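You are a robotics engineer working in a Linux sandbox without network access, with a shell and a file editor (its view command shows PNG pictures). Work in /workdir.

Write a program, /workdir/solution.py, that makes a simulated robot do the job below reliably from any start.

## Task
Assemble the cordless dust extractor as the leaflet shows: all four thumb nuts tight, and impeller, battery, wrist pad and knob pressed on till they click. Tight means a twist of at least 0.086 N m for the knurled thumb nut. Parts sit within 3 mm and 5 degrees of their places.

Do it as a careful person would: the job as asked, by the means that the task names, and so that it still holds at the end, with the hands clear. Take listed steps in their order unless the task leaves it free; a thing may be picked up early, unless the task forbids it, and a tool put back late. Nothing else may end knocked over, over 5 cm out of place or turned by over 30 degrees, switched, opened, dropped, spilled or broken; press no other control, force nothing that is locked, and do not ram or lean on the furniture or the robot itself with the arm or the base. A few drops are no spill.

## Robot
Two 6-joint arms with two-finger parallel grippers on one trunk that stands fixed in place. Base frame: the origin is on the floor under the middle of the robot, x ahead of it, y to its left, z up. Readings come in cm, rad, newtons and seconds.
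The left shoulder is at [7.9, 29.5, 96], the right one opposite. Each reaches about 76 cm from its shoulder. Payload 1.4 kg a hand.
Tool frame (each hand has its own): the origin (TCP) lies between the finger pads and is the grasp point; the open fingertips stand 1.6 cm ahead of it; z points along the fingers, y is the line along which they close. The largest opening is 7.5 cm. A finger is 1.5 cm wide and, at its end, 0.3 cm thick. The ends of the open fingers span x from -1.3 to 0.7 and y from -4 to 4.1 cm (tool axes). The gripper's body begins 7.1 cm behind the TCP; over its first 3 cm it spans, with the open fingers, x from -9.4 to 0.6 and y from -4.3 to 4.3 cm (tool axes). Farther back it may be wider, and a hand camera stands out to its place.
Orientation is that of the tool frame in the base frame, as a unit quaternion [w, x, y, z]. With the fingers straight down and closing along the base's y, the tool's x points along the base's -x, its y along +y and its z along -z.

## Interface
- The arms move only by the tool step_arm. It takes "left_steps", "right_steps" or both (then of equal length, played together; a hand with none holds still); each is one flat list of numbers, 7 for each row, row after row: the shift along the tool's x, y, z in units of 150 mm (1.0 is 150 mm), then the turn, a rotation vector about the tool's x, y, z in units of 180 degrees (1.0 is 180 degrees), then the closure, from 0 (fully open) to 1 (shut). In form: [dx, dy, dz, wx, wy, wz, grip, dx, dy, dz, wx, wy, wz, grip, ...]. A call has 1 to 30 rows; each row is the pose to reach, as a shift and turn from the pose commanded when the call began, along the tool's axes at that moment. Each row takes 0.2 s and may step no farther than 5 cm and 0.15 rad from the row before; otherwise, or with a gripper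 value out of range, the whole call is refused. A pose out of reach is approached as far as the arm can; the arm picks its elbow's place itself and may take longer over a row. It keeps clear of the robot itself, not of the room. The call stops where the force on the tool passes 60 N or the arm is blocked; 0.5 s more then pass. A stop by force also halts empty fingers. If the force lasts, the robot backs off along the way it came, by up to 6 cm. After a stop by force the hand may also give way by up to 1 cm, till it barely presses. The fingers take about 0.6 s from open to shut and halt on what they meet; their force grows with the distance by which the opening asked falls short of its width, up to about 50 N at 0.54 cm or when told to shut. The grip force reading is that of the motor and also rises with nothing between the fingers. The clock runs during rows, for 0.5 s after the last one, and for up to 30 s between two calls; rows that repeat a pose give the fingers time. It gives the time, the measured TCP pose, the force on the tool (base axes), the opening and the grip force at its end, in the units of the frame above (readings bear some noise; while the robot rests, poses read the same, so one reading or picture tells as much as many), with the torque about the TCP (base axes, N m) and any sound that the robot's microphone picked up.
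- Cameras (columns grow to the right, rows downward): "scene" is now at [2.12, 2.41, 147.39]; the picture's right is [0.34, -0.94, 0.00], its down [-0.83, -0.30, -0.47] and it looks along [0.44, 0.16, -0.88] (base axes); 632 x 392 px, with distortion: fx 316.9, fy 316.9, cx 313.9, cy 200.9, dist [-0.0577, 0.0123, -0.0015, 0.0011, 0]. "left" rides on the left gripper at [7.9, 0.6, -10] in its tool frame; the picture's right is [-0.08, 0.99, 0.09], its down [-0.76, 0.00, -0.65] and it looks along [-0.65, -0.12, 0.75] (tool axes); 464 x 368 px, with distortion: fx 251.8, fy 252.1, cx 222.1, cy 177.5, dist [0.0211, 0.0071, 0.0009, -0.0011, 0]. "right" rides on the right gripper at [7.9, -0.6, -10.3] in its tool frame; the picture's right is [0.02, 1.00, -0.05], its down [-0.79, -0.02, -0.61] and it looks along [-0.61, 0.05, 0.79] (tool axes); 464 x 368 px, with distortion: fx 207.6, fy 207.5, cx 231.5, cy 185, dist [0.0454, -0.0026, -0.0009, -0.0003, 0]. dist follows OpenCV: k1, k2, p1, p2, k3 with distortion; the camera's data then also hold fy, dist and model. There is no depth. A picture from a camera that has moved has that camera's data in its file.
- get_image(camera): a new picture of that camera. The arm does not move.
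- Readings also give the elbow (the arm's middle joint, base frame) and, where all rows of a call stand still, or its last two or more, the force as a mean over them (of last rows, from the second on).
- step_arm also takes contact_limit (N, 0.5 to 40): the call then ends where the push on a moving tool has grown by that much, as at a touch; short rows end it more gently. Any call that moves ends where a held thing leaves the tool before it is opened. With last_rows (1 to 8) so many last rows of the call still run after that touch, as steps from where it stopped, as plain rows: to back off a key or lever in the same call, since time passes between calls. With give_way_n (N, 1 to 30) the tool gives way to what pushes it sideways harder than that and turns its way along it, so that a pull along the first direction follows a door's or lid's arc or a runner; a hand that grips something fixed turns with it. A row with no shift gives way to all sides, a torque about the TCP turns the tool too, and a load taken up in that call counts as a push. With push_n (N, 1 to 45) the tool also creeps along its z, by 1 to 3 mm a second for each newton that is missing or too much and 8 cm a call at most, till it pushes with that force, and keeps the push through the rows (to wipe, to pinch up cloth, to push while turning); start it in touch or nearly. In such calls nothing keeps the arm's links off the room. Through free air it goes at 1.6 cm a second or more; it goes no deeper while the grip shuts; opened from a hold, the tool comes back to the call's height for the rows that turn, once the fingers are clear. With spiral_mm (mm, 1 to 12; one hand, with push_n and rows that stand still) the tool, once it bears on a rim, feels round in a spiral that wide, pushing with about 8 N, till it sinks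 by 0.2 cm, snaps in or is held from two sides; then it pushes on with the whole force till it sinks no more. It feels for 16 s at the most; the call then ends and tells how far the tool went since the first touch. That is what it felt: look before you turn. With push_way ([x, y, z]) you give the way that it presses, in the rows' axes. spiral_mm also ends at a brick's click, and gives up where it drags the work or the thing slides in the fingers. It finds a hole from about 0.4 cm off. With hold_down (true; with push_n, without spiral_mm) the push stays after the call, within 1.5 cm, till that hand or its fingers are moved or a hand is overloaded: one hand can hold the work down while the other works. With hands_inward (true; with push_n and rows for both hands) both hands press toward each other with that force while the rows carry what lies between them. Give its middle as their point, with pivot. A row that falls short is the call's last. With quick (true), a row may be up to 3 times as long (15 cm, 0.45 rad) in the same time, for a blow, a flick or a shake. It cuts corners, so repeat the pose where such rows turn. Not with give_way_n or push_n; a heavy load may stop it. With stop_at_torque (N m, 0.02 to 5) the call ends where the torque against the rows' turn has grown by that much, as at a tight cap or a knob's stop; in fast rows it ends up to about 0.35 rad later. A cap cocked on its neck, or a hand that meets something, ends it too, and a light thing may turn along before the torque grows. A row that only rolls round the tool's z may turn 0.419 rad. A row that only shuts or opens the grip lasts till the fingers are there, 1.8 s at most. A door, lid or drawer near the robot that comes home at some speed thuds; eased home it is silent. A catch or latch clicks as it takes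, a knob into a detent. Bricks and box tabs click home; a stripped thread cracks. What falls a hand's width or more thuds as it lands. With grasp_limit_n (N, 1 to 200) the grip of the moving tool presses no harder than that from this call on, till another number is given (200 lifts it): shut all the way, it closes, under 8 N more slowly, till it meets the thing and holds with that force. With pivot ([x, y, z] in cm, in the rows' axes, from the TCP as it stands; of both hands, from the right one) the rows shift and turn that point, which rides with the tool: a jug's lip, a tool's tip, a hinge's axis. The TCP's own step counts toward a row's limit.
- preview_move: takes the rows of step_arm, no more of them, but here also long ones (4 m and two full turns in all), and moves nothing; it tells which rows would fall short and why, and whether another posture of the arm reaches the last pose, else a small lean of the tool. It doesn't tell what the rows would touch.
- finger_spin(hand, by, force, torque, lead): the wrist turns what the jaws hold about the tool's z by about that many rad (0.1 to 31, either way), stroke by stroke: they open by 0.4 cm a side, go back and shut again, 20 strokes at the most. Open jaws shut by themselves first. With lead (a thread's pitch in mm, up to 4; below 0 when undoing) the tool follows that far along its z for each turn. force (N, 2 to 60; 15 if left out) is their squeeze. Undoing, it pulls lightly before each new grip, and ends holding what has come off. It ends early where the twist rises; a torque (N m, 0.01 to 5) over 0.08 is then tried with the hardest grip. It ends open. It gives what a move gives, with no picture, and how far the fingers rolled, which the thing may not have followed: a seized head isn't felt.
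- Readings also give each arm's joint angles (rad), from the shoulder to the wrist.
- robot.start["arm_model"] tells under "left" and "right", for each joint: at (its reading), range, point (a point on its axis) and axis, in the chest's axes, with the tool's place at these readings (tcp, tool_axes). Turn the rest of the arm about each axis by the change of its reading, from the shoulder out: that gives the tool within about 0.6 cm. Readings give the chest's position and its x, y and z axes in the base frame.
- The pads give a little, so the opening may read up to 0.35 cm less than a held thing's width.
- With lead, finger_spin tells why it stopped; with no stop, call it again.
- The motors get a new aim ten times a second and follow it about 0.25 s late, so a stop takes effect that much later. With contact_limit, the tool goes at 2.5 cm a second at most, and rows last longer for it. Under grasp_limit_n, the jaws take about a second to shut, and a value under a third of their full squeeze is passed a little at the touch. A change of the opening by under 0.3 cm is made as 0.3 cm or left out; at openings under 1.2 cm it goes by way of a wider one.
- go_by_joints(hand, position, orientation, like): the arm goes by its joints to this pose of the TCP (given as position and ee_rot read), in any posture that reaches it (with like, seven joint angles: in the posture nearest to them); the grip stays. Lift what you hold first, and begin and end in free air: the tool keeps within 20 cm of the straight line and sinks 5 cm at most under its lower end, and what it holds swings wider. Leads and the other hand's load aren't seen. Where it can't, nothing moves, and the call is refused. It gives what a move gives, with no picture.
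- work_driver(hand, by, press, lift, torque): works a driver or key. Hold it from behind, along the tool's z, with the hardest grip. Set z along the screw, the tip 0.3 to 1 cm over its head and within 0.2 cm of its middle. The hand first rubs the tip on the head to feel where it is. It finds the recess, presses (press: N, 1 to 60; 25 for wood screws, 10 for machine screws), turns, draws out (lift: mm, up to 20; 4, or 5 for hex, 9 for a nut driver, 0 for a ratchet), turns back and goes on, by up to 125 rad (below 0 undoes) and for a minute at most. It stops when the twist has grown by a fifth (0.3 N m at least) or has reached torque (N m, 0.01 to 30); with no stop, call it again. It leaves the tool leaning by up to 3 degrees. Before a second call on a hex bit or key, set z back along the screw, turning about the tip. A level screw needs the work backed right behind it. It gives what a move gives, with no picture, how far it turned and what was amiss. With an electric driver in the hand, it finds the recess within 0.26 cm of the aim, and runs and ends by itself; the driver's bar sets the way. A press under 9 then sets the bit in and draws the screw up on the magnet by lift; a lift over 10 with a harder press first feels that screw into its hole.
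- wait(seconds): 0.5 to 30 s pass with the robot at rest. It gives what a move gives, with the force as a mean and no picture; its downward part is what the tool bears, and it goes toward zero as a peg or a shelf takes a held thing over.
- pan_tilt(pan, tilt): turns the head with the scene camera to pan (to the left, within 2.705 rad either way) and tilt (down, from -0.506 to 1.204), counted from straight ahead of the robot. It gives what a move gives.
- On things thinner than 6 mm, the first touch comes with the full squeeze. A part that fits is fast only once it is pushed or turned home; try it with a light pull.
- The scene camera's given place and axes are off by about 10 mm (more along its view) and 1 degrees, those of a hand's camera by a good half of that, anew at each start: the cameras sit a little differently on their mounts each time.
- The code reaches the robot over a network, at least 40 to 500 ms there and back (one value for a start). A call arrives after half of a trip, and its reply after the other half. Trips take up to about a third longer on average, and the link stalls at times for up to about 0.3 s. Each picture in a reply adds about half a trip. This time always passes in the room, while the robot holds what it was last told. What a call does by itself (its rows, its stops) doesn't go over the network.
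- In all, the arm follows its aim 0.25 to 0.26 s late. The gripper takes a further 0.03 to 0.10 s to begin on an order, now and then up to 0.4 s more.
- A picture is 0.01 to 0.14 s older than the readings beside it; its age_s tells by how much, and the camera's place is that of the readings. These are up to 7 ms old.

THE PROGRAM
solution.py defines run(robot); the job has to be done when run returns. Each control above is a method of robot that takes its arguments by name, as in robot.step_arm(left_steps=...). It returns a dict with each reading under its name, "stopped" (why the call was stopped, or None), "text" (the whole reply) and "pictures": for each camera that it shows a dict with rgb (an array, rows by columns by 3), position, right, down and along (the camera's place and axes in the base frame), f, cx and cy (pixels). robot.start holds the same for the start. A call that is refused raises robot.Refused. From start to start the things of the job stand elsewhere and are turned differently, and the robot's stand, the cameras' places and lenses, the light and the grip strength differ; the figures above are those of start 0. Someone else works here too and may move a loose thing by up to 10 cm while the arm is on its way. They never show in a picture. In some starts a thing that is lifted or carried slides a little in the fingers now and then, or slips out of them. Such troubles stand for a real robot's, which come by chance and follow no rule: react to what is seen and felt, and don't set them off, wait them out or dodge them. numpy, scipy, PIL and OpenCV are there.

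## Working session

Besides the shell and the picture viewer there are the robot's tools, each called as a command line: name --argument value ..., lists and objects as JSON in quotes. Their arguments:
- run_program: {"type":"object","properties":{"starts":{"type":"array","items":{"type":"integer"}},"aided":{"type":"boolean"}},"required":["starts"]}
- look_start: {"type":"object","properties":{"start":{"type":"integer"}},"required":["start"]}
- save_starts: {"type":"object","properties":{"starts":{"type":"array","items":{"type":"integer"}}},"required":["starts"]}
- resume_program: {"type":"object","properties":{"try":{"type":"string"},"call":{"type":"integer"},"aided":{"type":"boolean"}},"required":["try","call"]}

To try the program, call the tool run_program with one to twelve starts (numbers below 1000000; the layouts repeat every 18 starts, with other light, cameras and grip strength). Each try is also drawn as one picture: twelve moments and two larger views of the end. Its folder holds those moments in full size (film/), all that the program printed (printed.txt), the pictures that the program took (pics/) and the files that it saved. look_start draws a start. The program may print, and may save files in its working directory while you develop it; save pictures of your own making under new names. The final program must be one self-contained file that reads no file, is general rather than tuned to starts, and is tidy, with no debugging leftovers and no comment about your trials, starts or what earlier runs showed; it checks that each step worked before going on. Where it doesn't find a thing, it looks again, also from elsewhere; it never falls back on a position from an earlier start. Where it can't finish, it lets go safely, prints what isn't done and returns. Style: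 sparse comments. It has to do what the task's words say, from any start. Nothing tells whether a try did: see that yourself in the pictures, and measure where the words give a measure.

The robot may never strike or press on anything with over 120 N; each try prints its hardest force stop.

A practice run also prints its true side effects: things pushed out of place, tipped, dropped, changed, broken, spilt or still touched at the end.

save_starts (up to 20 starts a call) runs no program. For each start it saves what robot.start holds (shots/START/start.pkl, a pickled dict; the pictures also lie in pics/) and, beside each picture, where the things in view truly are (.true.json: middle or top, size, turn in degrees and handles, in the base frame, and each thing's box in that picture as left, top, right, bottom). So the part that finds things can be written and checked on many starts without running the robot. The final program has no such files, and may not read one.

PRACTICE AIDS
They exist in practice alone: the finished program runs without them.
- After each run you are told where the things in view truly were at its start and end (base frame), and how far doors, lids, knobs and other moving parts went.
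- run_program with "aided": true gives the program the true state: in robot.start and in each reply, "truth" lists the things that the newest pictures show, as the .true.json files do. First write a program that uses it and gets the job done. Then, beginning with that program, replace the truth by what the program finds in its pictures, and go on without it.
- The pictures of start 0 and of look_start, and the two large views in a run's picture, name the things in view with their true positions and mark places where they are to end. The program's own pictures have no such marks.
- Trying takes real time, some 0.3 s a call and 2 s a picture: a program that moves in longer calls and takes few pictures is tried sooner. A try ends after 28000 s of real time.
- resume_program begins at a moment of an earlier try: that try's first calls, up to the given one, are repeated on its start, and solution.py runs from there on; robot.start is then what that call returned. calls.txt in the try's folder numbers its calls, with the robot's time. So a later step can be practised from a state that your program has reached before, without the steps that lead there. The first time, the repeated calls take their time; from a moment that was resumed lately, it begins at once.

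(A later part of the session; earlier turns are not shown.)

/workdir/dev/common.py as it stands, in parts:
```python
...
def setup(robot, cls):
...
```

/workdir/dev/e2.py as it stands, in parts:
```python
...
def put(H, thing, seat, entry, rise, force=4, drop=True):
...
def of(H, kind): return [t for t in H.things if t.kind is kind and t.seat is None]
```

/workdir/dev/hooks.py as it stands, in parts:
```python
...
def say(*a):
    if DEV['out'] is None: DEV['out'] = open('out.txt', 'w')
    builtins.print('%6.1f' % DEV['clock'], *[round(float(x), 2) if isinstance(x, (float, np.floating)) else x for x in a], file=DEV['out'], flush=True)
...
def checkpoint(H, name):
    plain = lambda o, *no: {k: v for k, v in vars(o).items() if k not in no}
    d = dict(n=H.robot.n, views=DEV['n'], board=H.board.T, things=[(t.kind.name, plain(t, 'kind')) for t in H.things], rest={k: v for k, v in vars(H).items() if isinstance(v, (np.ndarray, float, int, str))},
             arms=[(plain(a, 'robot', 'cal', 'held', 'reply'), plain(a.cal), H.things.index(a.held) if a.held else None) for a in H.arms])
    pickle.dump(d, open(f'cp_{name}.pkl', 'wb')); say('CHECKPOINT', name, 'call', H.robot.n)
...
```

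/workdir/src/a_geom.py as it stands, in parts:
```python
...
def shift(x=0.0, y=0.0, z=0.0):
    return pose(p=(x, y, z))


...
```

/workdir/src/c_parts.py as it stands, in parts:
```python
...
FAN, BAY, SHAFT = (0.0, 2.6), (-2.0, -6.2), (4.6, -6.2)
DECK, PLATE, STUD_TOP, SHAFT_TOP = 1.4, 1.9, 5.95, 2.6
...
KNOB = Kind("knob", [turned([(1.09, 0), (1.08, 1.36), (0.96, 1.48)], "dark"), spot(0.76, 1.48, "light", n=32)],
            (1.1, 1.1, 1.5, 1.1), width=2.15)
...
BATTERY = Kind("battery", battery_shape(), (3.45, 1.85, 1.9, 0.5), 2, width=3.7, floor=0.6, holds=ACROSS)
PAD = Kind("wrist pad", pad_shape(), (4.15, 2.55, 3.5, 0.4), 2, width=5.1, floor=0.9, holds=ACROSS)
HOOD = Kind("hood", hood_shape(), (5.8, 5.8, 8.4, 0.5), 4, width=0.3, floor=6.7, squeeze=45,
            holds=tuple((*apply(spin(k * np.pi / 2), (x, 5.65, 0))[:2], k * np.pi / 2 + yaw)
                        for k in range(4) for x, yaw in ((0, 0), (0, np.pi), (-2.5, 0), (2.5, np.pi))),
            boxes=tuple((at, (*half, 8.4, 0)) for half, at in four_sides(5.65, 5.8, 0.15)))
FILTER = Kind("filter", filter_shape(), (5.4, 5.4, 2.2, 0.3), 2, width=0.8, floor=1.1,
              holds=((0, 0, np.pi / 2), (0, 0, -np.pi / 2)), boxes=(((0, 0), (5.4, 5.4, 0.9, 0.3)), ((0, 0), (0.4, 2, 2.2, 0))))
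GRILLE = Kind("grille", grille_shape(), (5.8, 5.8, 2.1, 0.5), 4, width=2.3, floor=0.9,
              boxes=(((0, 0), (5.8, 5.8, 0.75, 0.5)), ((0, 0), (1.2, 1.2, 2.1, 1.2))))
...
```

```bash
cd /workdir; cat src/h_hands.py dev/hooks.py dev/common.py dev/build.sh
```

```text
# ---------------------------------------------------------------- picking up and putting in place

def turn_info(info, R):
    both = np.kron(np.eye(2), R)
    return both @ info @ both.T


class Hands(Room):
    def in_the_way(self, view, *skip):
        return [view.fingers] + [t.body for t in self.things if t not in skip and norm(t.T[:3, 3] - view.tool[:3, 3]) < 25]

    def move_chassis(self, T):
        self.chassis.T = T
        for thing in self.things:
            if thing.seat is not None:
                thing.T = T @ thing.seat

    def look(self, arm):
        view = arm.look()
        if arm.held:
            arm.held.T = view.tool @ arm.held.grip
        return view

    def sight_chassis(self, view):
        T = self.chassis.T
        flat = pose(rot_z(yaw_of(T)), (*T[:2, 3], self.level))
        others, prior = self.in_the_way(view, self.chassis), spread(1, 0.1, 0.25, 3) * 4
        fit = Fit(view, CHASSIS.shape, T, prior, others, (6, 4, 2, 2), flat)
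        if fit.share < 0.75:
            fit = max(fit, search(view, CHASSIS.shape, [flat], prior, others) or fit, key=lambda f: f.share)
        say("  chassis", view.n, fit.share, fit.count, showgap(gap(fit.T, flat))); dev_fit(view, CHASSIS, fit)  #dev
        if fit.share < 0.5 or fit.count < 25:
            raise Trouble("the chassis is not where it was")
        self.move_chassis(fit.T)

    def sight_loose(self, view, thing):
        kind, T = thing.kind, thing.T
        small = kind.size[0] < 2
        prior = spread(1, 0.03, 0.1, 1) if small else spread(1, 0.1, 2, 5)
        fit = search(view, kind.shape, [T], prior, self.in_the_way(view, thing), 15, 2, (5, 3, 2))
        say("  loose", view.n, kind.name, fit and (round(fit.share, 2), int(fit.count), showgap(gap(fit.T, T)))); dev_fit(view, kind, fit)  #dev
        if not fit or fit.share < 0.5:
            raise Trouble(f"the {kind.name} is not where it was")
        thing.T = fit.T

    def sight_held(self, view, thing):
        """Finds how the thing sits in the fingers."""
        kind, T = thing.kind, view.tool @ thing.grip
        small = kind.size[0] < 2
        prior = spread(0.5, 0.01, 0.2, 0.1) if small else spread(0.5, 0.05, 0.7, 2)
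        fit = Fit(view, kind.shape, T, prior, [view.fingers], (6, 4, 2, 2))
        say("  held", view.n, kind.name, fit.share, fit.count, showgap(gap(inv(view.tool) @ fit.T, thing.grip))); dev_fit(view, kind, fit)  #dev
        if fit.share < 0.4:
            raise Trouble(f"the {kind.name} has shifted in the fingers")
        thing.T, thing.grip = fit.T, inv(view.tool) @ fit.T

    def line_up(self, arm, sight, point, tolerance):
        """Hovers so that a dip lands the tool at the pose that sight finds in a picture; gives that pose."""
        for attempt in range(6):
            goal = sight(self.look(arm))
            miss, steps = arm.landing(goal, point)
            height = (apply(arm.tool, point) - apply(goal, point))[2]
            say("  line_up", showgap(miss), "height", height)  #dev
            if not 0.1 < height < 1.3 or norm(miss[:2]) > 0.6 or abs(miss[3:]).max() > 1.5 * DEG:
                q = arm.cal.joints(goal)
                if q is None:
                    raise Trouble("the place is out of reach")
                arm.glide(arm.cal.tool(q - [0, 0.7 / norm((goal[:3, 3] - shoulder(arm.side))[:2]), 0, 0, 0, 0]), pace=1.0)
            elif norm(miss[:2]) < tolerance * (1.2 + 0.3 * attempt):
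                break
            arm.trim(goal, point, tolerance)
        return goal

    def hold_options(self, arm, kind, T, opening, rise, skip):
        """For each way of holding that is alike under the thing's symmetry: the least strain and its tool pose."""
        boxes, options = self.obstacles(arm, skip), {}
        for pitch, (k, (x, y, yaw)) in itertools.product(PITCHES, enumerate(kind.holds)):
            hold, key = grip_pose(np.array([x, y, kind.floor]), yaw, pitch), (pitch, k % (len(kind.holds) // kind.fold))
            strain = self.strain(arm, T @ hold, opening, boxes, rise) + (pitch / DEG - 10) ** 2 / 1200
            if strain < options.get(key, (np.inf,))[0]:
                options[key] = strain, hold
        return options

    def plan_carry(self, thing, place, rise):
        """The easiest (strain, arm, hold) to take the thing to a place, or None."""
        kind, plans = thing.kind, []
        for arm in self.arms:
            picks = self.hold_options(arm, kind, thing.T, min(kind.width + 1.4, 7.5), kind.size[2] - kind.floor + 1.5, [thing])
            puts = picks and self.hold_options(arm, kind, place, kind.width + 0.8, rise, [thing])
            plans += [(picks[key][0] + puts[key][0], arm, picks[key][1]) for key in picks if key in puts]
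        return min(plans, key=lambda plan: plan[0], default=None)

    def pick(self, arm, thing, hold):
        kind = thing.kind
        rise = kind.size[2] - kind.floor + 1.5
        say("PICK", kind.name, arm.hand, show(thing.T), "pitch", np.arccos(-hold[2, 2]) / DEG); DEV["tag"] = "pick " + kind.name  #dev
        self.park(self.arms[arm is self.arms[0]])
        self.travel(arm, shift(z=rise) @ thing.T @ hold, min(kind.width + 1.4, 7.5))

        def sight(view):
            self.sight_loose(view, thing)
            return thing.T @ hold

        goal = self.line_up(arm, sight, TIPS, 0.08)
        arm.dip(goal, TIPS, 0 if kind.floor else 3)
        say("  dipped", showgap(gap(arm.tool, goal)))  #dev
        tool = arm.tool
        if not kind.floor:
            eye = (tool @ arm.cal.mount)[:3, 3]
            ray = thing.T[:3, 3] - eye
            thing.T = shift(*ray * (tool[2, 3] - goal[2, 3]) / ray[2]) @ thing.T
        arm.grip(0, kind.squeeze)
        say("  gripped", arm.width, arm.reply[arm.hand + "_grasp_force"], showgap(gap(arm.tool, tool)))  #dev
        if not -0.45 < arm.width - kind.width < 0.3 or arm.width < 0.05:
            raise Trouble(f"the fingers missed the {kind.name}")
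        thing.grip = inv(tool) @ thing.T
        thing.grip[1, 3] -= (thing.grip @ hold)[1, 3]
        arm.held = thing
        arm.rise(rise)
        self.sight_held(self.look(arm), thing)

    def offer(self, arm, seat, entry, rise, tolerance=0.045):
        """Lines the held thing up entry above its seat on the chassis; gives that seat, turned to suit, and the tool's goal."""
        thing, boxes = arm.held, self.obstacles(arm)
        kind = thing.kind
        DEV["tag"] = "put " + kind.name  #dev
        seat = min((seat @ spin(2 * np.pi * k / kind.fold) for k in range(kind.fold)),
                   key=lambda s: self.strain(arm, self.chassis.T @ s @ inv(thing.grip), kind.width + 0.8, boxes, rise))
        self.travel(arm, shift(z=rise) @ self.chassis.T @ seat @ inv(thing.grip))

        def sight(view):
            self.sight_held(view, thing)
            self.sight_chassis(view)
            return self.chassis.T @ shift(z=entry) @ seat @ inv(thing.grip)

        return seat, self.line_up(arm, sight, thing.grip[:3, 3], tolerance)


import pickle, time, os, builtins, traceback
np.set_printoptions(suppress=True, linewidth=220, precision=2)
DEV = dict(n=0, clock=0., truth=None, out=None, log=None, tag='')
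USUAL_KEYS = ('clock', 'position', 'ee_rot', 'wrist_force', 'wrist_torque', 'grip_width', 'grasp_force', 'joint angles', 'elbow', 'chest', 'head pan', 'stopped', 'text', 'pictures', 'truth', 'mean', 'allow a turn')
def say(*a):
    if DEV['out'] is None: DEV['out'] = open('out.txt', 'w')
    builtins.print('%6.1f' % DEV['clock'], *[round(float(x), 2) if isinstance(x, (float, np.floating)) else x for x in a], file=DEV['out'], flush=True)
def keep(kind, **d):
    if DEV['log'] is None: DEV['log'] = open('log.pk', 'wb')
    pickle.dump(dict(kind=kind, clock=DEV['clock'], tag=DEV['tag'], **d), DEV['log']); DEV['log'].flush()
def dev_reply(arm, r):
    DEV['clock'] = r['clock']
    odd = {k: v for k, v in r.items() if not any(u in k for u in USUAL_KEYS)}
    if odd or r['stopped']: say('  !!', arm.hand, r['stopped'], odd)
    keep('reply', hand=arm.hand, aim=arm.aim, motor=arm.motor, q=arm.q, tool=arm.tool, r={k: v for k, v in r.items() if k not in ('truth', 'pictures')})
def dev_view(arm, view, r):
    view.n = DEV['n']; DEV['n'] += 1; DEV['truth'] = view.truth = r.get('truth')
    name = arm.hand if arm else 'scene'
    pic = dict(r['pictures'][name]); pic['rgb'] = cv2.imencode('.png', pic['rgb'])[1]
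    keep('view', n=view.n, hand=name, pic=pic, T=view.T, truth=view.truth, **(dict(q=view.q, tool=view.tool, width=view.width, x=arm.cal.x, told=arm.cal.told_mount, creep=gap(view.given, forward(arm.side, arm.motor) @ arm.cal.told_mount)) if arm else {}))
def truth_of(name, truth=None): return [t for t in (truth or DEV['truth'] or []) if name in t['name']]
def tpose(t): return pose(rot_z(t['yaw'] * DEG), [*t['centre'][:2], t['foot_top_z'][0]])
def show(T): return '(%.2f %.2f %.2f | %.1f %.1f y%.1f)' % (*T[:3, 3], T[0, 2] / DEG, T[1, 2] / DEG, yaw_of(T) / DEG)
def showgap(e): return '[%.1f %.1f %.1f mm | %.1f %.1f %.1f]' % (*e[:3] * 10, *e[3:] / DEG)
def dev_fit(view, kind, fit):
    if fit and hasattr(fit, 'points'): keep('fit', n=view.n, name=kind.name, T=fit.T, points=fit.points, miss=fit.miss, trust=fit.trust)
class Counted:
    def __init__(s, robot, n=0): s.robot, s.n, s.start, s.Refused = robot, n, robot.start, robot.Refused
    def __getattr__(s, k):
        def f(**kw): s.n += 1; return getattr(s.robot, k)(**kw)
        return f
def checkpoint(H, name):
    plain = lambda o, *no: {k: v for k, v in vars(o).items() if k not in no}
    d = dict(n=H.robot.n, views=DEV['n'], board=H.board.T, things=[(t.kind.name, plain(t, 'kind')) for t in H.things], rest={k: v for k, v in vars(H).items() if isinstance(v, (np.ndarray, float, int, str))},
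             arms=[(plain(a, 'robot', 'cal', 'held', 'reply'), plain(a.cal), H.things.index(a.held) if a.held else None) for a in H.arms])
    pickle.dump(d, open(f'cp_{name}.pkl', 'wb')); say('CHECKPOINT', name, 'call', H.robot.n)
def restore(robot, cls, path):
    d = pickle.load(open('/workdir/runs/' + path + '.pkl', 'rb')); H = cls(Counted(robot, d['n'])); DEV['n'] = d['views']; vars(H).update(d['rest'])
    kinds = {k.name: k for k in globals().values() if isinstance(k, Kind)}
    H.things = [Thing(kinds[n], v['T']) for n, v in d['things']]
    for t, (n, v) in zip(H.things, d['things']): vars(t).update(v)
    H.board = Thing(BOARD, d['board']); H.chassis = [t for t in H.things if t.kind is CHASSIS][0]
    for a, (u, c, h) in zip(H.arms, d['arms']): vars(a).update(u); vars(a.cal).update(c); a.held = None if h is None else H.things[h]
    return H
def lean_pose(point, yaw, pitch=0.0, lean=0.0):
    return pose(rot_z(yaw) @ rot([0, -pitch, 0]) @ rot([lean, 0, 0]) @ FINGERS_DOWN, point)
def heading(arm, p):
    d = p - shoulder(arm.side); return np.arctan2(d[1], d[0])
def goto(arm, T, opening=None, pace=4., **kw):
    q = arm.cal.joints(T, 0.05)
    if q is None: say('noik', show(T)); return False
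    arm.follow(arm.sweep(arm.q, q, pace), opening, **kw)
    #say('goto', arm.hand, (arm.q - q) * 1e3, showgap(gap(arm.tool, T)))
    return True
def line(arm, T, opening=None, pace=2., **kw):
    T0 = arm.tool; e = gap(T, T0); n = int(max(norm(e[:3]), norm(e[3:]) * 31) / pace) + 1
    Q = [arm.cal.joints(nudge(T0, e * k / n)) for k in (*range(1, n), n - .4, n - .1, n)]
    why = arm.follow(Q, opening, **kw)
    say('line', arm.hand, (arm.q - Q[-1]) * 1e3, showgap(gap(arm.tool, T)))
    return why
def view_pose(arm, point, yaw, pitch, lean, distance):
    T = lean_pose(point, heading(arm, point) + yaw * DEG, pitch * DEG, lean * DEG)
    C = T @ arm.cal.mount
    return shift(*(point - apply(C, [0, -0.15 * distance, distance]))) @ T
def calibrate(arm, C):
    shape = chassis_shape(); point = apply(C, [0, 0, 1.5]); DEV['tag'] = 'cal'
    for yaw, pitch, lean, d, w in ((0,0,0,27,7.5),(-35,10,0,25,3),(-80,15,20,25,2),(0,25,0,24,1.6),(80,15,-20,25,2.5),(35,10,0,25,3.5)):
        T = view_pose(arm, point, yaw, pitch, lean, d)
        T = shift(z=max(0, C[2, 3] + 12 - T[2, 3])) @ T
        if not goto(arm, T, w): continue
        v = arm.look(); f = arm.learn_fingers(v); arm.cal.solve(); v.T = arm.tool @ arm.cal.mount
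        fingers = (v.fingers[0], arm.tool)
        first = len(arm.cal.sightings) < 3
        fit = search(v, shape, [C @ spin(a * DEG) for a in ((-5, 0, 5) if first else (0,))], spread(2, 2, 4, 5), [fingers], 55 if first else 25)
        say('cal', v.n, f.share, fit.share, fit.count, showgap(gap(fit.T, C)))
        if fit.share > .55: arm.cal.add(arm.q, v, fit, C); arm.cal.solve()
    say(arm.cal.x[:3], arm.cal.x[3:18] * 1e3, arm.cal.x[18:21], arm.cal.x[21:] * 1e3); say(arm.trail * 1e3)
def park(arm): goto(arm, lean_pose([26, 48 * arm.side, 98], 0.5 * arm.side))
def alltruth(robot):
    return robot.start['truth']

NAMES={'chassis':CHASSIS,'damper':DAMPER,'thumb nut':NUT,'knob':KNOB,'fan frame':FRAME,'impeller':IMPELLER,'battery':BATTERY,'wrist pad':PAD,'hood':HOOD,'filter':FILTER,'grille':GRILLE}
def setup(robot, cls):
    robot = Counted(robot); H = cls(robot)
    for a in H.arms: park(a)
    tr = robot.get_image(camera='scene')['truth']
    for t in tr:
        for n, k in NAMES.items():
            if n in t['name']: H.things.append(Thing(k, tpose(t) @ spin(14 * DEG * (k is IMPELLER))))
    H.chassis = [t for t in H.things if t.kind is CHASSIS][0]; C = H.chassis.T
    H.board = Thing(BOARD, pose(rot_z(wrap(yaw_of(C) + np.pi / 2, np.pi)), C[:3, 3] - [0, 0, .9]))
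    for a in H.arms[::-1]:
        calibrate(a, C)
        if a.side < 0: park(a)
    return H
def true_rel(name, near=None):
    c = truth_of('chassis'); ts = truth_of(name)
    if not c or not ts: return None
    C = tpose(c[0]); t = min(ts, key=lambda t: norm(apply(inv(C), t['centre'])[:2] - (0 if near is None else near[:2, 3])))
    return show(inv(C) @ tpose(t)), t['tilt']
#!/bin/bash
# usage: build.sh [experiment.py]   (dev build)   |  build.sh final
cd /workdir
if [ "$1" = final ]; then cat src/[a-z]_*.py | grep -v '#dev$' > solution.py
else cat src/[a-z]_*.py dev/hooks.py "$@" > solution.py; fi
python3 -c "exec(open('/workdir/solution.py').read())" && wc -l solution.py
```

```bash
cd /workdir; cat dev/e2.py dev/e3.py dev/e4.py; cat dev/tools.py dev/film dev/sub.py
```

```text
def where(H, arm, seat, text):
    v = H.look(arm); th = arm.held
    try: H.sight_held(v, th); H.sight_chassis(v)
    except Trouble as e: say(e)
    e = gap(inv(H.chassis.T) @ th.T, seat); say(text, showgap(e), true_rel(th.kind.name, seat), arm.reply[arm.hand + '_wrist_force'], 'w', arm.width); return e
def put(H, thing, seat, entry, rise, force=4, drop=True):
    t0 = time.time(); plan = H.plan_carry(thing, H.chassis.T @ seat, rise); say('plan', time.time() - t0, plan and plan[0])
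    _, arm, hold = plan
    H.pick(arm, thing, hold)
    seat, goal = H.offer(arm, seat, entry, rise); P = thing.grip[:3, 3]
    arm.dip(goal, P, 2); where(H, arm, seat, 'DIP')
    arm.follow(arm.line(shift(z=-min(entry, 1.)) @ goal, .3), extra=arm.bearing(-2 * UP, P)); e = where(H, arm, seat, 'IN')
    if e[2] > entry - .15:
        c = arm.aim
        arm.play([c + arm.bearing(f * np.array([np.cos(a), np.sin(a), 0]), P) for f, a in zip(np.linspace(1, 3, 24), np.arange(24) * np.pi / 3)] + [c]); e = where(H, arm, seat, 'WIGGLE')
    if e[2] < entry - .15 and entry > 1:
        arm.follow(arm.line(H.chassis.T @ seat @ inv(thing.grip), .5), extra=arm.bearing(-2 * UP, P)); where(H, arm, seat, 'DOWN')
    c = arm.aim
    for f in range(8, force + 1, 8):
        arm.play([c + arm.bearing(-f * UP, P)] * 3); where(H, arm, seat, 'PRESS%d' % f)
    if force > 4: arm.play([c] * 2)
    if drop: letgo(H, arm, seat, rise)
    return arm, seat
def letgo(H, arm, seat, rise):
    thing = arm.held
    arm.grip(thing.kind.width + .8); arm.held = thing.grip = None; thing.seat = seat; thing.T = H.chassis.T @ seat
    arm.rise(rise); H.look(arm); say('END', true_rel(thing.kind.name, seat))
def of(H, kind): return [t for t in H.things if t.kind is kind and t.seat is None]
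def run(robot):
    H = setup(robot, Hands); checkpoint(H, 'cal')
    if H.chassis.T[1, 3] < 0:
        for th, at in zip(of(H, DAMPER), STUDS): put(H, th, shift(*at, PLATE), STUD_TOP - PLATE, 5.5)
        put(H, of(H, FRAME)[0], shift(*FAN, 2.9), STUD_TOP - 2.9, 4.5)
        put(H, of(H, IMPELLER)[0], shift(*FAN, 3.4), 1.5, 3.5, 16); checkpoint(H, 'fan')
        th = of(H, NUT)[0]; seat = shift(*STUDS[0], 5.4)
        _, arm, hold = H.plan_carry(th, H.chassis.T @ seat, 2); H.pick(arm, th, hold); checkpoint(H, 'nut')
    else:
        put(H, of(H, BATTERY)[0], shift(*BAY, DECK), 1.1, 2.5, 32)
        put(H, of(H, PAD)[0], shift(*BAY, DECK), 1.4, 3.3, 32)
        put(H, of(H, KNOB)[0], shift(*SHAFT, 1.8), .8, 2.2, 32); checkpoint(H, 'knob')
        put(H, of(H, HOOD)[0], shift(*FAN, DECK), .5, 6.5)
        put(H, of(H, FILTER)[0], shift(*FAN, 7.2), 2.6, 4)
        put(H, of(H, GRILLE)[0], shift(*FAN, 9.3), .5, 2)
def about(axis, a): return shift(*axis) @ spin(a) @ shift(*-axis)
def run(robot):
    H = restore(robot, Hands, '013_start11/cp_n7'); arm = [a for a in H.arms if a.held][0]; th = arm.held
    seat = shift(*STUDS[0], 5.4); arm.grip(3.2); arm.held = th.grip = None; th.seat = seat
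    arm.rise(2); H.sight_chassis(H.look(arm))
    def at(a): 
        axis = (H.chassis.T @ seat)[:3, 3]
        return grip_pose(axis + [0, 0, .3], heading(arm, axis) + a, 12 * DEG)
    arm.glide(shift(z=2) @ at(1.2)); H.sight_chassis(H.look(arm)); arm.glide(at(1.2))
    def turn(a, b, extra=0, step=.125):
        n = int(abs(a - b) / step) + 1
        Q = [arm.cal.joints(at(a + (b - a) * k / n)) for k in (*range(1, n), n - .4, n - .1, n, n)]
        extra = arm.bearing(-extra * UP, TIPS); arm.follow(Q, extra=extra)
        d = (Q[-1] - Q[-3]) / (.1 * abs(b - a) / n); way = np.sign(d).astype(int); lag = arm.aim - extra - arm.motor - arm.trail[way, range(6)]
        return lag * 1e3, (arm.STIFFNESS * lag) @ d, arm.reply[arm.hand + '_wrist_torque'][2]
    for n, sq in enumerate([10] * 8 + [10, 15, 20, 25, 30, 40, 50, 200]):
        arm.grip(0, sq)
        if n < 8: say('stroke', n, sq, *turn(1.2, -1.2, 2)); e = -1.2
        else:
            for a in (1.2, .9, .6): say('stroke', n, sq, arm.reply[arm.hand + '_grasp_force'], *turn(a, a - .3, 6, .06))
            e = .3
        arm.grip(3.2); H.sight_chassis(H.look(arm)); say('   ', true_rel('nut', seat), truth_of('chassis')[0]['yaw'])
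        say('back', *turn(e, 1.2))
import glob,pickle,json,sys,os,time
for f in sorted(glob.glob('/workdir/src/[a-y]_*.py')): exec(compile(open(f).read(),f,'exec'))
exec(open('/workdir/dev/sheet.py').read())
np.set_printoptions(suppress=True,linewidth=200,precision=3)
def load(p): return pickle.load(open(p,'rb'))
def draw(view,items=(),fits=(),s=3,box=None,others=(),text='',gamma=1.,flip=True):
    H,W=view.rgb.shape[:2]
    x0,y0,x1,y1=box if box is not None else (0,0,W,H)
    M=np.array([[s,0,-s*x0+(s-1)/2],[0,s,-s*y0+(s-1)/2]],float)
    im=cv2.warpAffine(view.rgb[:,:,::-1],M,(int((x1-x0)*s),int((y1-y0)*s)),flags=cv2.INTER_CUBIC)
    im=(255*(np.clip(im,0,255)/255)**gamma).astype(np.uint8)
    def dot(p,c):
        q=(M@np.r_[p,1])*16
        if abs(q).max()<1e6: cv2.circle(im,(int(q[0]),int(q[1])),14,c,-1,cv2.LINE_AA,4)
    for k,(shape,T) in enumerate(items):
        p,n,_=outline(view,shape,T,others)
        for a in view.project(apply(T,p)): dot(a,[(0,255,255),(255,0,255),(255,255,0)][k%3])
    for f in fits:
        if not hasattr(f,'points'): continue
        for a,m,t in zip(view.project(apply(f.T,f.points)),f.miss,f.trust): dot(a,(0,255,0) if abs(m)<.9 and t>.2 else (0,0,255))
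    if flip: im=im[::-1,::-1].copy()
    cv2.putText(im,text,(3,14),0,.5,(0,0,0),3,cv2.LINE_AA);cv2.putText(im,text,(3,14),0,.5,(0,255,255),1,cv2.LINE_AA)
    return im
def around(view,P,r):
    c=view.project(P).round().astype(int); return (c[0]-r,c[1]-r,c[0]+r,c[1]+r)
def rectify(view,T,z,hx,hy,s=40,grid=True,gamma=1.):
    xs=np.arange(-hx,hx,1/s);ys=-np.arange(-hy,hy,1/s)
    X,Y=np.meshgrid(xs,ys);im=view.sample(view.project(apply(T,np.dstack([X,Y,X*0+z]))))
    im=(255*(np.clip(im[:,:,::-1],0,255)/255)**gamma).astype(np.uint8).copy()
    if grid:
        for x in range(-int(hx),int(hx)+1):
            for y in range(-int(hy),int(hy)+1): cv2.circle(im,(int(round((x+hx)*s)),int(round((hy-y)*s))),2 if x%5==0 and y%5==0 else 1,(0,0,255),-1)
    return im
def tpose(t): return pose(rot_z(t['yaw']*DEG),[*t['centre'][:2],t['foot_top_z'][0]])
def true_things(s):
    seen={}
    for f in glob.glob(f'/workdir/shots/{s}/pics/*.true.json'):
        for t in json.load(open(f))['things']: seen[(t['name'],tuple(t['centre']))]=t
    return list(seen.values())
def true_of(s,name): return [t for t in true_things(s) if name in t['name']]
from scipy.spatial import cKDTree
def tune(make,P,free,obs,prior,iters=4,reaches=(3,2),bias=True,verbose=True):
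    """obs: list of [view,T,others]; make(P)->shape"""
    P=dict(P)
    for it in range(iters):
        S=make(P);Sk=[make({**P,k:P[k]+.02}) for k in free];n=len(free)+1
        H=np.zeros((n,n));g=np.zeros(n);ss=[]
        for o in obs:
            v,T,oth=o[:3];f=Fit(v,S,T,prior,oth,reaches,mean=o[3] if len(o)>3 else None)
            if f.count<10: continue
            o[1]=T=f.T;at=v.project(apply(T,f.points));nn=f.normal;W=apply(T,f.points)
            sl=(((v.project(W+1e-3*np.eye(3)[:,None])-at)*nn).sum(2)/1e-3).T;J=np.c_[sl,np.cross(W-T[:3,3],sl)]
            w=f.trust/(1+(f.miss/(.35*reaches[-1]))**2)**2;D=[]
            for s in Sk:
                p2,n2,_=outline(v,s,T,oth);a2=v.project(apply(T,p2))
                d,i=cKDTree(np.c_[a2,n2*12]).query(np.c_[at,nn*12]);D.append(((a2[i]-at)*nn).sum(1));w=w*(d<3.5)*(abs(D[-1])<.8)*((nn*n2[i]).sum(1)>.999)
            D=np.array([x/.02 for x in D]+[np.ones(len(at))]).T
            A=J.T@(J*w[:,None])+prior*.3;B=J.T@(D*w[:,None]);C=D.T@(D*w[:,None])
            H+=C-B.T@np.linalg.solve(A,B);g+=D.T@(w*f.miss)-B.T@np.linalg.solve(A,J.T@(w*f.miss));ss.append((np.median(abs(f.miss)),f.share))
        H+=np.eye(n)*20;H[-1,-1]+=0 if bias else 1e9
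        d=np.linalg.solve(H+np.diag(np.diag(H))*1e-4,g);d[:-1]=np.clip(d[:-1],-.2,.2)
        for k,x in zip(free,d): P[k]+=x
        if verbose: print(it,np.mean(ss,0),'bias',d[-1].round(3),{k:round(float(P[k]),3) for k in free} if it==iters-1 else np.abs(d[:-1]).max().round(3))
    return P
def calset(run):
    L=load(f'/workdir/runs/{run}/log.pkl');out=[]
    for i in range(len(L)):
        if L[i][0] in('cal','finger'):
            h,qc,r=L[i-1][1];side=1 if h=='left' else -1
            out.append(dict(tag=L[i][0],h=h,side=side,qc=qc,q=read_joints(h,side,r),w=r[h+'_grip_width'],pic=L[i][1]['pictures'][h]))
    return out
def oldcal(s,h):
    a=load('/workdir/dev/cals.pkl')[s,h];c=Calibration(a[0],a[1]);c.x=a[2];c.cov=a[3];return c
exec(open('/workdir/dev/hooks.py').read())
def runlog(run):
    run=glob.glob(f'/workdir/runs/{run}')[0];out=[]
    with open(run+'/log.pk','rb') as f:
        while True:
            try: out.append(pickle.load(f))
            except Exception: return out
def mkview(d):
    v=View({**d['pic'],'rgb':cv2.imdecode(d['pic']['rgb'],1)});v.T=d['T'];v.n=d['n'];v.truth=d['truth'];v.tag=d['tag'];v.hand=d['hand'];v.d=d
    if 'tool' in d: v.q,v.tool,v.width=d['q'],d['tool'],d['width'];v.fingers=(finger_shape(round(v.width,2)),v.tool)
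    return v
def views(run,tag=None,ns=None): return [mkview(d) for d in runlog(run) if d['kind']=='view' and (tag is None or d['tag']==tag) and (ns is None or d['n'] in ns)]
def film(run,ns,out='v/a.png',cols=3,r=None,size=480,gamma=.75,at=(0,0,1.4)):
    L=runlog(run);ims=[]
    for n in ns:
        v=[mkview(d) for d in L if d['kind']=='view' and d['n']==n][0]
        F=[type('F',(),d) for d in L if d['kind']=='fit' and d['n']==n]
        if r and hasattr(v,'tool'): ims.append(draw(v,fits=F,s=size/2/r,box=around(v,apply(v.tool,at),r),text=f'{n} {v.tag}',gamma=gamma))
        else: ims.append(draw(v,fits=F,s=size/v.size[0],text=f'{n} {v.tag}',gamma=gamma,flip=hasattr(v,'tool')))
    sheet(ims,cols,'/workdir/'+out)
class Fake:
    Refused=Exception
    def __init__(s,n=0): s.start=load(f'/workdir/shots/{n}/start.pkl')
def say(*a): print(*[round(float(x),2) if isinstance(x,(float,np.floating)) else x for x in a])
def keep(*a,**k): pass
#!/usr/bin/env python3
import sys
exec(open('/workdir/dev/tools.py').read())
eval(f"film('{sys.argv[1]}',{','.join(sys.argv[2:])})")
def sub(p,*pairs):
    import glob
    p=glob.glob('/workdir/'+p+'*')[0];s=open(p).read()
    for a,b in pairs:
        assert a in s,a
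        s=s.replace(a,b)
    open(p,'w').write(s)
```

View /workdir/start0/pics/000_scene.png

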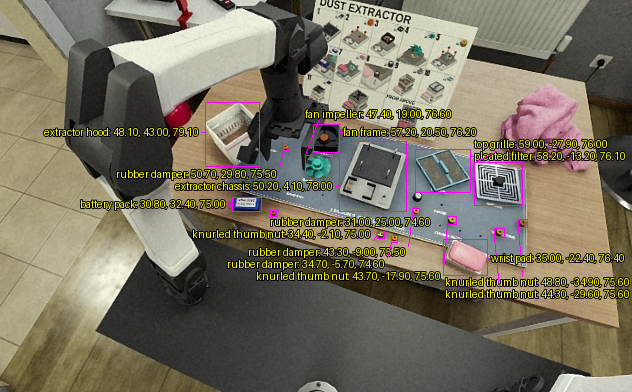

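```bash
cd /workdir; cat > dev/e3.py <<'EOF'
def run(robot):
    H = setup(robot, Hands); checkpoint(H, 'cal')
    for kind, seat, entry, rise, force in ((BATTERY, shift(*BAY, DECK), 1.1, 2.5, 32), (PAD, shift(*BAY, DECK), 1.4, 3.3, 32), (KNOB, shift(*SHAFT, 1.8), .8, 2.2, 32),
            (HOOD, shift(*FAN, DECK), .5, 6.5, 4), (FILTER, shift(*FAN, 7.2), 2.6, 4, 8), (GRILLE, shift(*FAN, 9.3), .5, 2, 8)):
        try: put(H, of(H, kind)[0], seat, entry, rise, force)
        except Exception as e:
            say(traceback.format_exc())
            if any(a.held for a in H.arms): return
        checkpoint(H, kind.name.split()[-1])
EOF
dev/build.sh dev/common.py dev/e2.py dev/e3.py
```

```text
1213 solution.py
```

run_program --starts '[9,11,6]' --aided true

```text
start 9: the program ran to its end; ended at 337 s after 225 calls; force stops 0; side effects: extractor filter is still touched; picture: runs/015_start9/film.png
truly, at the start (base frame, cm): extractor chassis middle [39.8, 0.8, 78.0], turned -94.0 degrees; rubber damper middle [29.7, 40.1, 75.6], turned 137.0 degrees; rubber damper middle [32.4, 29.0, 75.6], turned -86.0 degrees; rubber damper middle [26.5, -5.2, 75.6], turned -4.0 degrees; rubber damper middle [28.1, 18.0, 75.6], turned -101.0 degrees; fan frame middle [47.3, 18.0, 76.3], turned 81.0 degrees; extractor hood middle [48.2, 33.3, 79.3], turned -165.0 degrees; pleated filter middle [43.3, -15.2, 76.2], turned -143.0 degrees; top grille middle [43.7, -31.7, 76.1], turned 92.0 degrees; fan impeller middle [36.3, 13.5, 76.6], turned 148.0 degrees; knurled thumb nut middle [22.4, 5.3, 75.0], turned 90.0 degrees; knurled thumb nut middle [23.7, -34.8, 75.7], turned -64.0 degrees; knurled thumb nut middle [30.6, -19.1, 75.7], turned 55.0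 degrees; battery pack middle [22.5, 37.4, 75.1], turned 59.0 degrees; wrist pad middle [30.4, -26.3, 76.8], turned -7.0 degrees; speed knob middle [33.3, -11.4, 75.8], turned -69.0 degrees
truly, at the end (base frame, cm): extractor chassis middle [39.8, 0.8, 78.0], turned -94.0 degrees; rubber damper middle [29.7, 40.1, 75.6], turned 137.0 degrees; rubber damper middle [32.5, 29.0, 75.6], turned -86.0 degrees; rubber damper middle [26.5, -5.1, 75.6], turned -4.0 degrees; rubber damper middle [28.1, 18.0, 75.6], turned -101.0 degrees; fan frame middle [47.3, 18.0, 76.3], turned 81.0 degrees; extractor hood middle [42.4, 0.6, 80.7], turned 176.0 degrees; pleated filter middle [42.5, 0.8, 87.3], turned -94.0 degrees; fan impeller middle [36.3, 13.5, 76.6], turned 148.0 degrees; knurled thumb nut middle [22.4, 5.3, 75.0], turned 90.0 degrees; knurled thumb nut middle [30.6, -19.1, 75.7], turned 55.0 degrees; wrist pad middle [33.7, 3.3, 78.3], turned 85.0 degrees; speed knob middle [33.2, -3.3, 77.4], turned -108.0 degrees; extractor lesson board middle [38.1, 1.5, 74.9], turned -94.0 degrees; leaflet middle [65.2, -2.8, 87.4], turned -95.0 degrees

start 11: the program ran to its end; ended at 197 s after 139 calls; force stops 0; side effects: none; picture: runs/015_start11/film.png
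truly, at the start (base frame, cm): extractor chassis middle [40.1, -0.9, 78.8], turned -83.0 degrees; rubber damper middle [32.2, 27.8, 76.3], turned 2.0 degrees; rubber damper middle [27.5, 21.8, 76.3], turned 65.0 degrees; rubber damper middle [35.2, 12.4, 76.3], turned -125.0 degrees; rubber damper middle [34.7, 18.5, 76.3], turned 135.0 degrees; fan frame middle [49.9, 16.3, 77.0], turned -72.0 degrees; extractor hood middle [47.9, 35.6, 80.0], turned -5.0 degrees; pleated filter middle [50.4, -15.6, 76.9], turned 52.0 degrees; top grille middle [47.3, -30.9, 76.8], turned -85.0 degrees; fan impeller middle [26.7, 0.7, 77.4], turned -160.0 degrees; knurled thumb nut middle [36.1, -16.3, 76.4], turned -64.0 degrees; knurled thumb nut middle [26.7, -8.6, 76.4], turned -27.0 degrees; knurled thumb nut middle [37.2, -19.7, 76.4], turned -66.0 degrees; knurled thumb nut middle [24.8, -36.1, 75.5], turned -35.0 degrees; battery pack middle [33.0, 35.4, 76.7], turned -24.0 degrees; wrist pad middle [35.3, -31.7, 77.5], turned 102.0 degrees
truly, at the end (base frame, cm): extractor chassis middle [40.1, -0.9, 78.8], turned -82.0 degrees; rubber damper middle [32.2, 27.8, 76.3], turned 2.0 degrees; rubber damper middle [27.5, 21.8, 76.3], turned 65.0 degrees; rubber damper middle [35.2, 12.4, 76.3], turned -125.0 degrees; rubber damper middle [34.7, 18.5, 76.3], turned 135.0 degrees; fan frame middle [49.9, 16.3, 77.0], turned -72.0 degrees; extractor hood middle [42.7, -0.6, 81.4], turned -82.0 degrees; pleated filter middle [50.4, -15.6, 76.9], turned 52.0 degrees; top grille middle [40.3, -32.4, 76.8], turned -85.0 degrees; fan impeller middle [26.7, 0.7, 77.4], turned -160.0 degrees; knurled thumb nut middle [36.1, -16.3, 76.4], turned -64.0 degrees; knurled thumb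 nut middle [26.8, -8.6, 76.4], turned -27.0 degrees; knurled thumb nut middle [37.2, -19.8, 76.4], turned -66.0 degrees; knurled thumb nut middle [24.8, -36.1, 75.5], turned -35.0 degrees; wrist pad middle [33.7, 0.2, 78.9], turned -82.0 degrees; speed knob middle [27.5, -15.6, 76.5], turned 27.0 degrees

start 6: the program ran to its end; ended at 157 s after 90 calls; force stops 1, the hardest at 60 N; side effects: none; picture: runs/015_start6/film.png
truly, at the start (base frame, cm): extractor chassis middle [47.1, 9.7, 78.7], turned 80.0 degrees; rubber damper middle [31.5, 43.7, 76.2], turned 40.0 degrees; rubber damper middle [24.5, 39.1, 75.3], turned 31.0 degrees; rubber damper middle [33.9, 26.5, 76.2], turned -67.0 degrees; rubber damper middle [32.3, 19.4, 76.2], turned -105.0 degrees; fan frame middle [54.3, 28.2, 76.9], turned -91.0 degrees; extractor hood middle [54.1, 50.4, 79.6], turned 124.0 degrees; pleated filter middle [55.2, -5.7, 76.8], turned 115.0 degrees; top grille middle [56.9, -21.4, 76.7], turned 128.0 degrees; fan impeller middle [42.4, 26.8, 77.3], turned 62.0 degrees; knurled thumb nut middle [32.6, 8.4, 76.3], turned 118.0 degrees; knurled thumb nut middle [34.2, -1.8, 76.3], turned 84.0 degrees; knurled thumb nut middle [41.6, -11.5, 76.3], turned 139.0 degrees; knurled thumb nut middle [31.3, -23.2, 75.4], turned 70.0 degrees; battery pack middle [37.5, 42.3, 76.6], turned -176.0 degrees; wrist pad middle [43.3, -22.1, 77.4], turned 97.0 degrees
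truly, at the end (base frame, cm): extractor chassis middle [50.8, 11.9, 78.7], turned 89.0 degrees; rubber damper middle [31.5, 43.7, 76.2], turned 40.0 degrees; rubber damper middle [24.5, 39.1, 75.3], turned 31.0 degrees; rubber damper middle [33.9, 26.5, 76.2], turned -67.0 degrees; rubber damper middle [32.3, 19.4, 76.2], turned -105.0 degrees; fan frame middle [54.3, 28.2, 76.9], turned -91.0 degrees; extractor hood middle [54.1, 50.4, 79.6], turned 124.0 degrees; pleated filter middle [48.2, -0.8, 76.8], turned 91.0 degrees; top grille middle [56.9, -21.4, 76.7], turned 128.0 degrees; fan impeller middle [42.4, 26.8, 77.3], turned 62.0 degrees; knurled thumb nut middle [32.6, 8.4, 76.3], turned 118.0 degrees; knurled thumb nut middle [34.2, -1.8, 76.3], turned 84.0 degrees; knurled thumb nut middle [41.6, -11.5, 76.3], turned 139.0 degrees; battery pack middle [56.9, 9.7, 78.1], turned 89.0 degrees; speed knob middle [28.5, -10.0, 75.5], turned -88.0 degrees; extractor lesson board middle [45.6, 10.5, 75.5], turned -85.0 degrees
```

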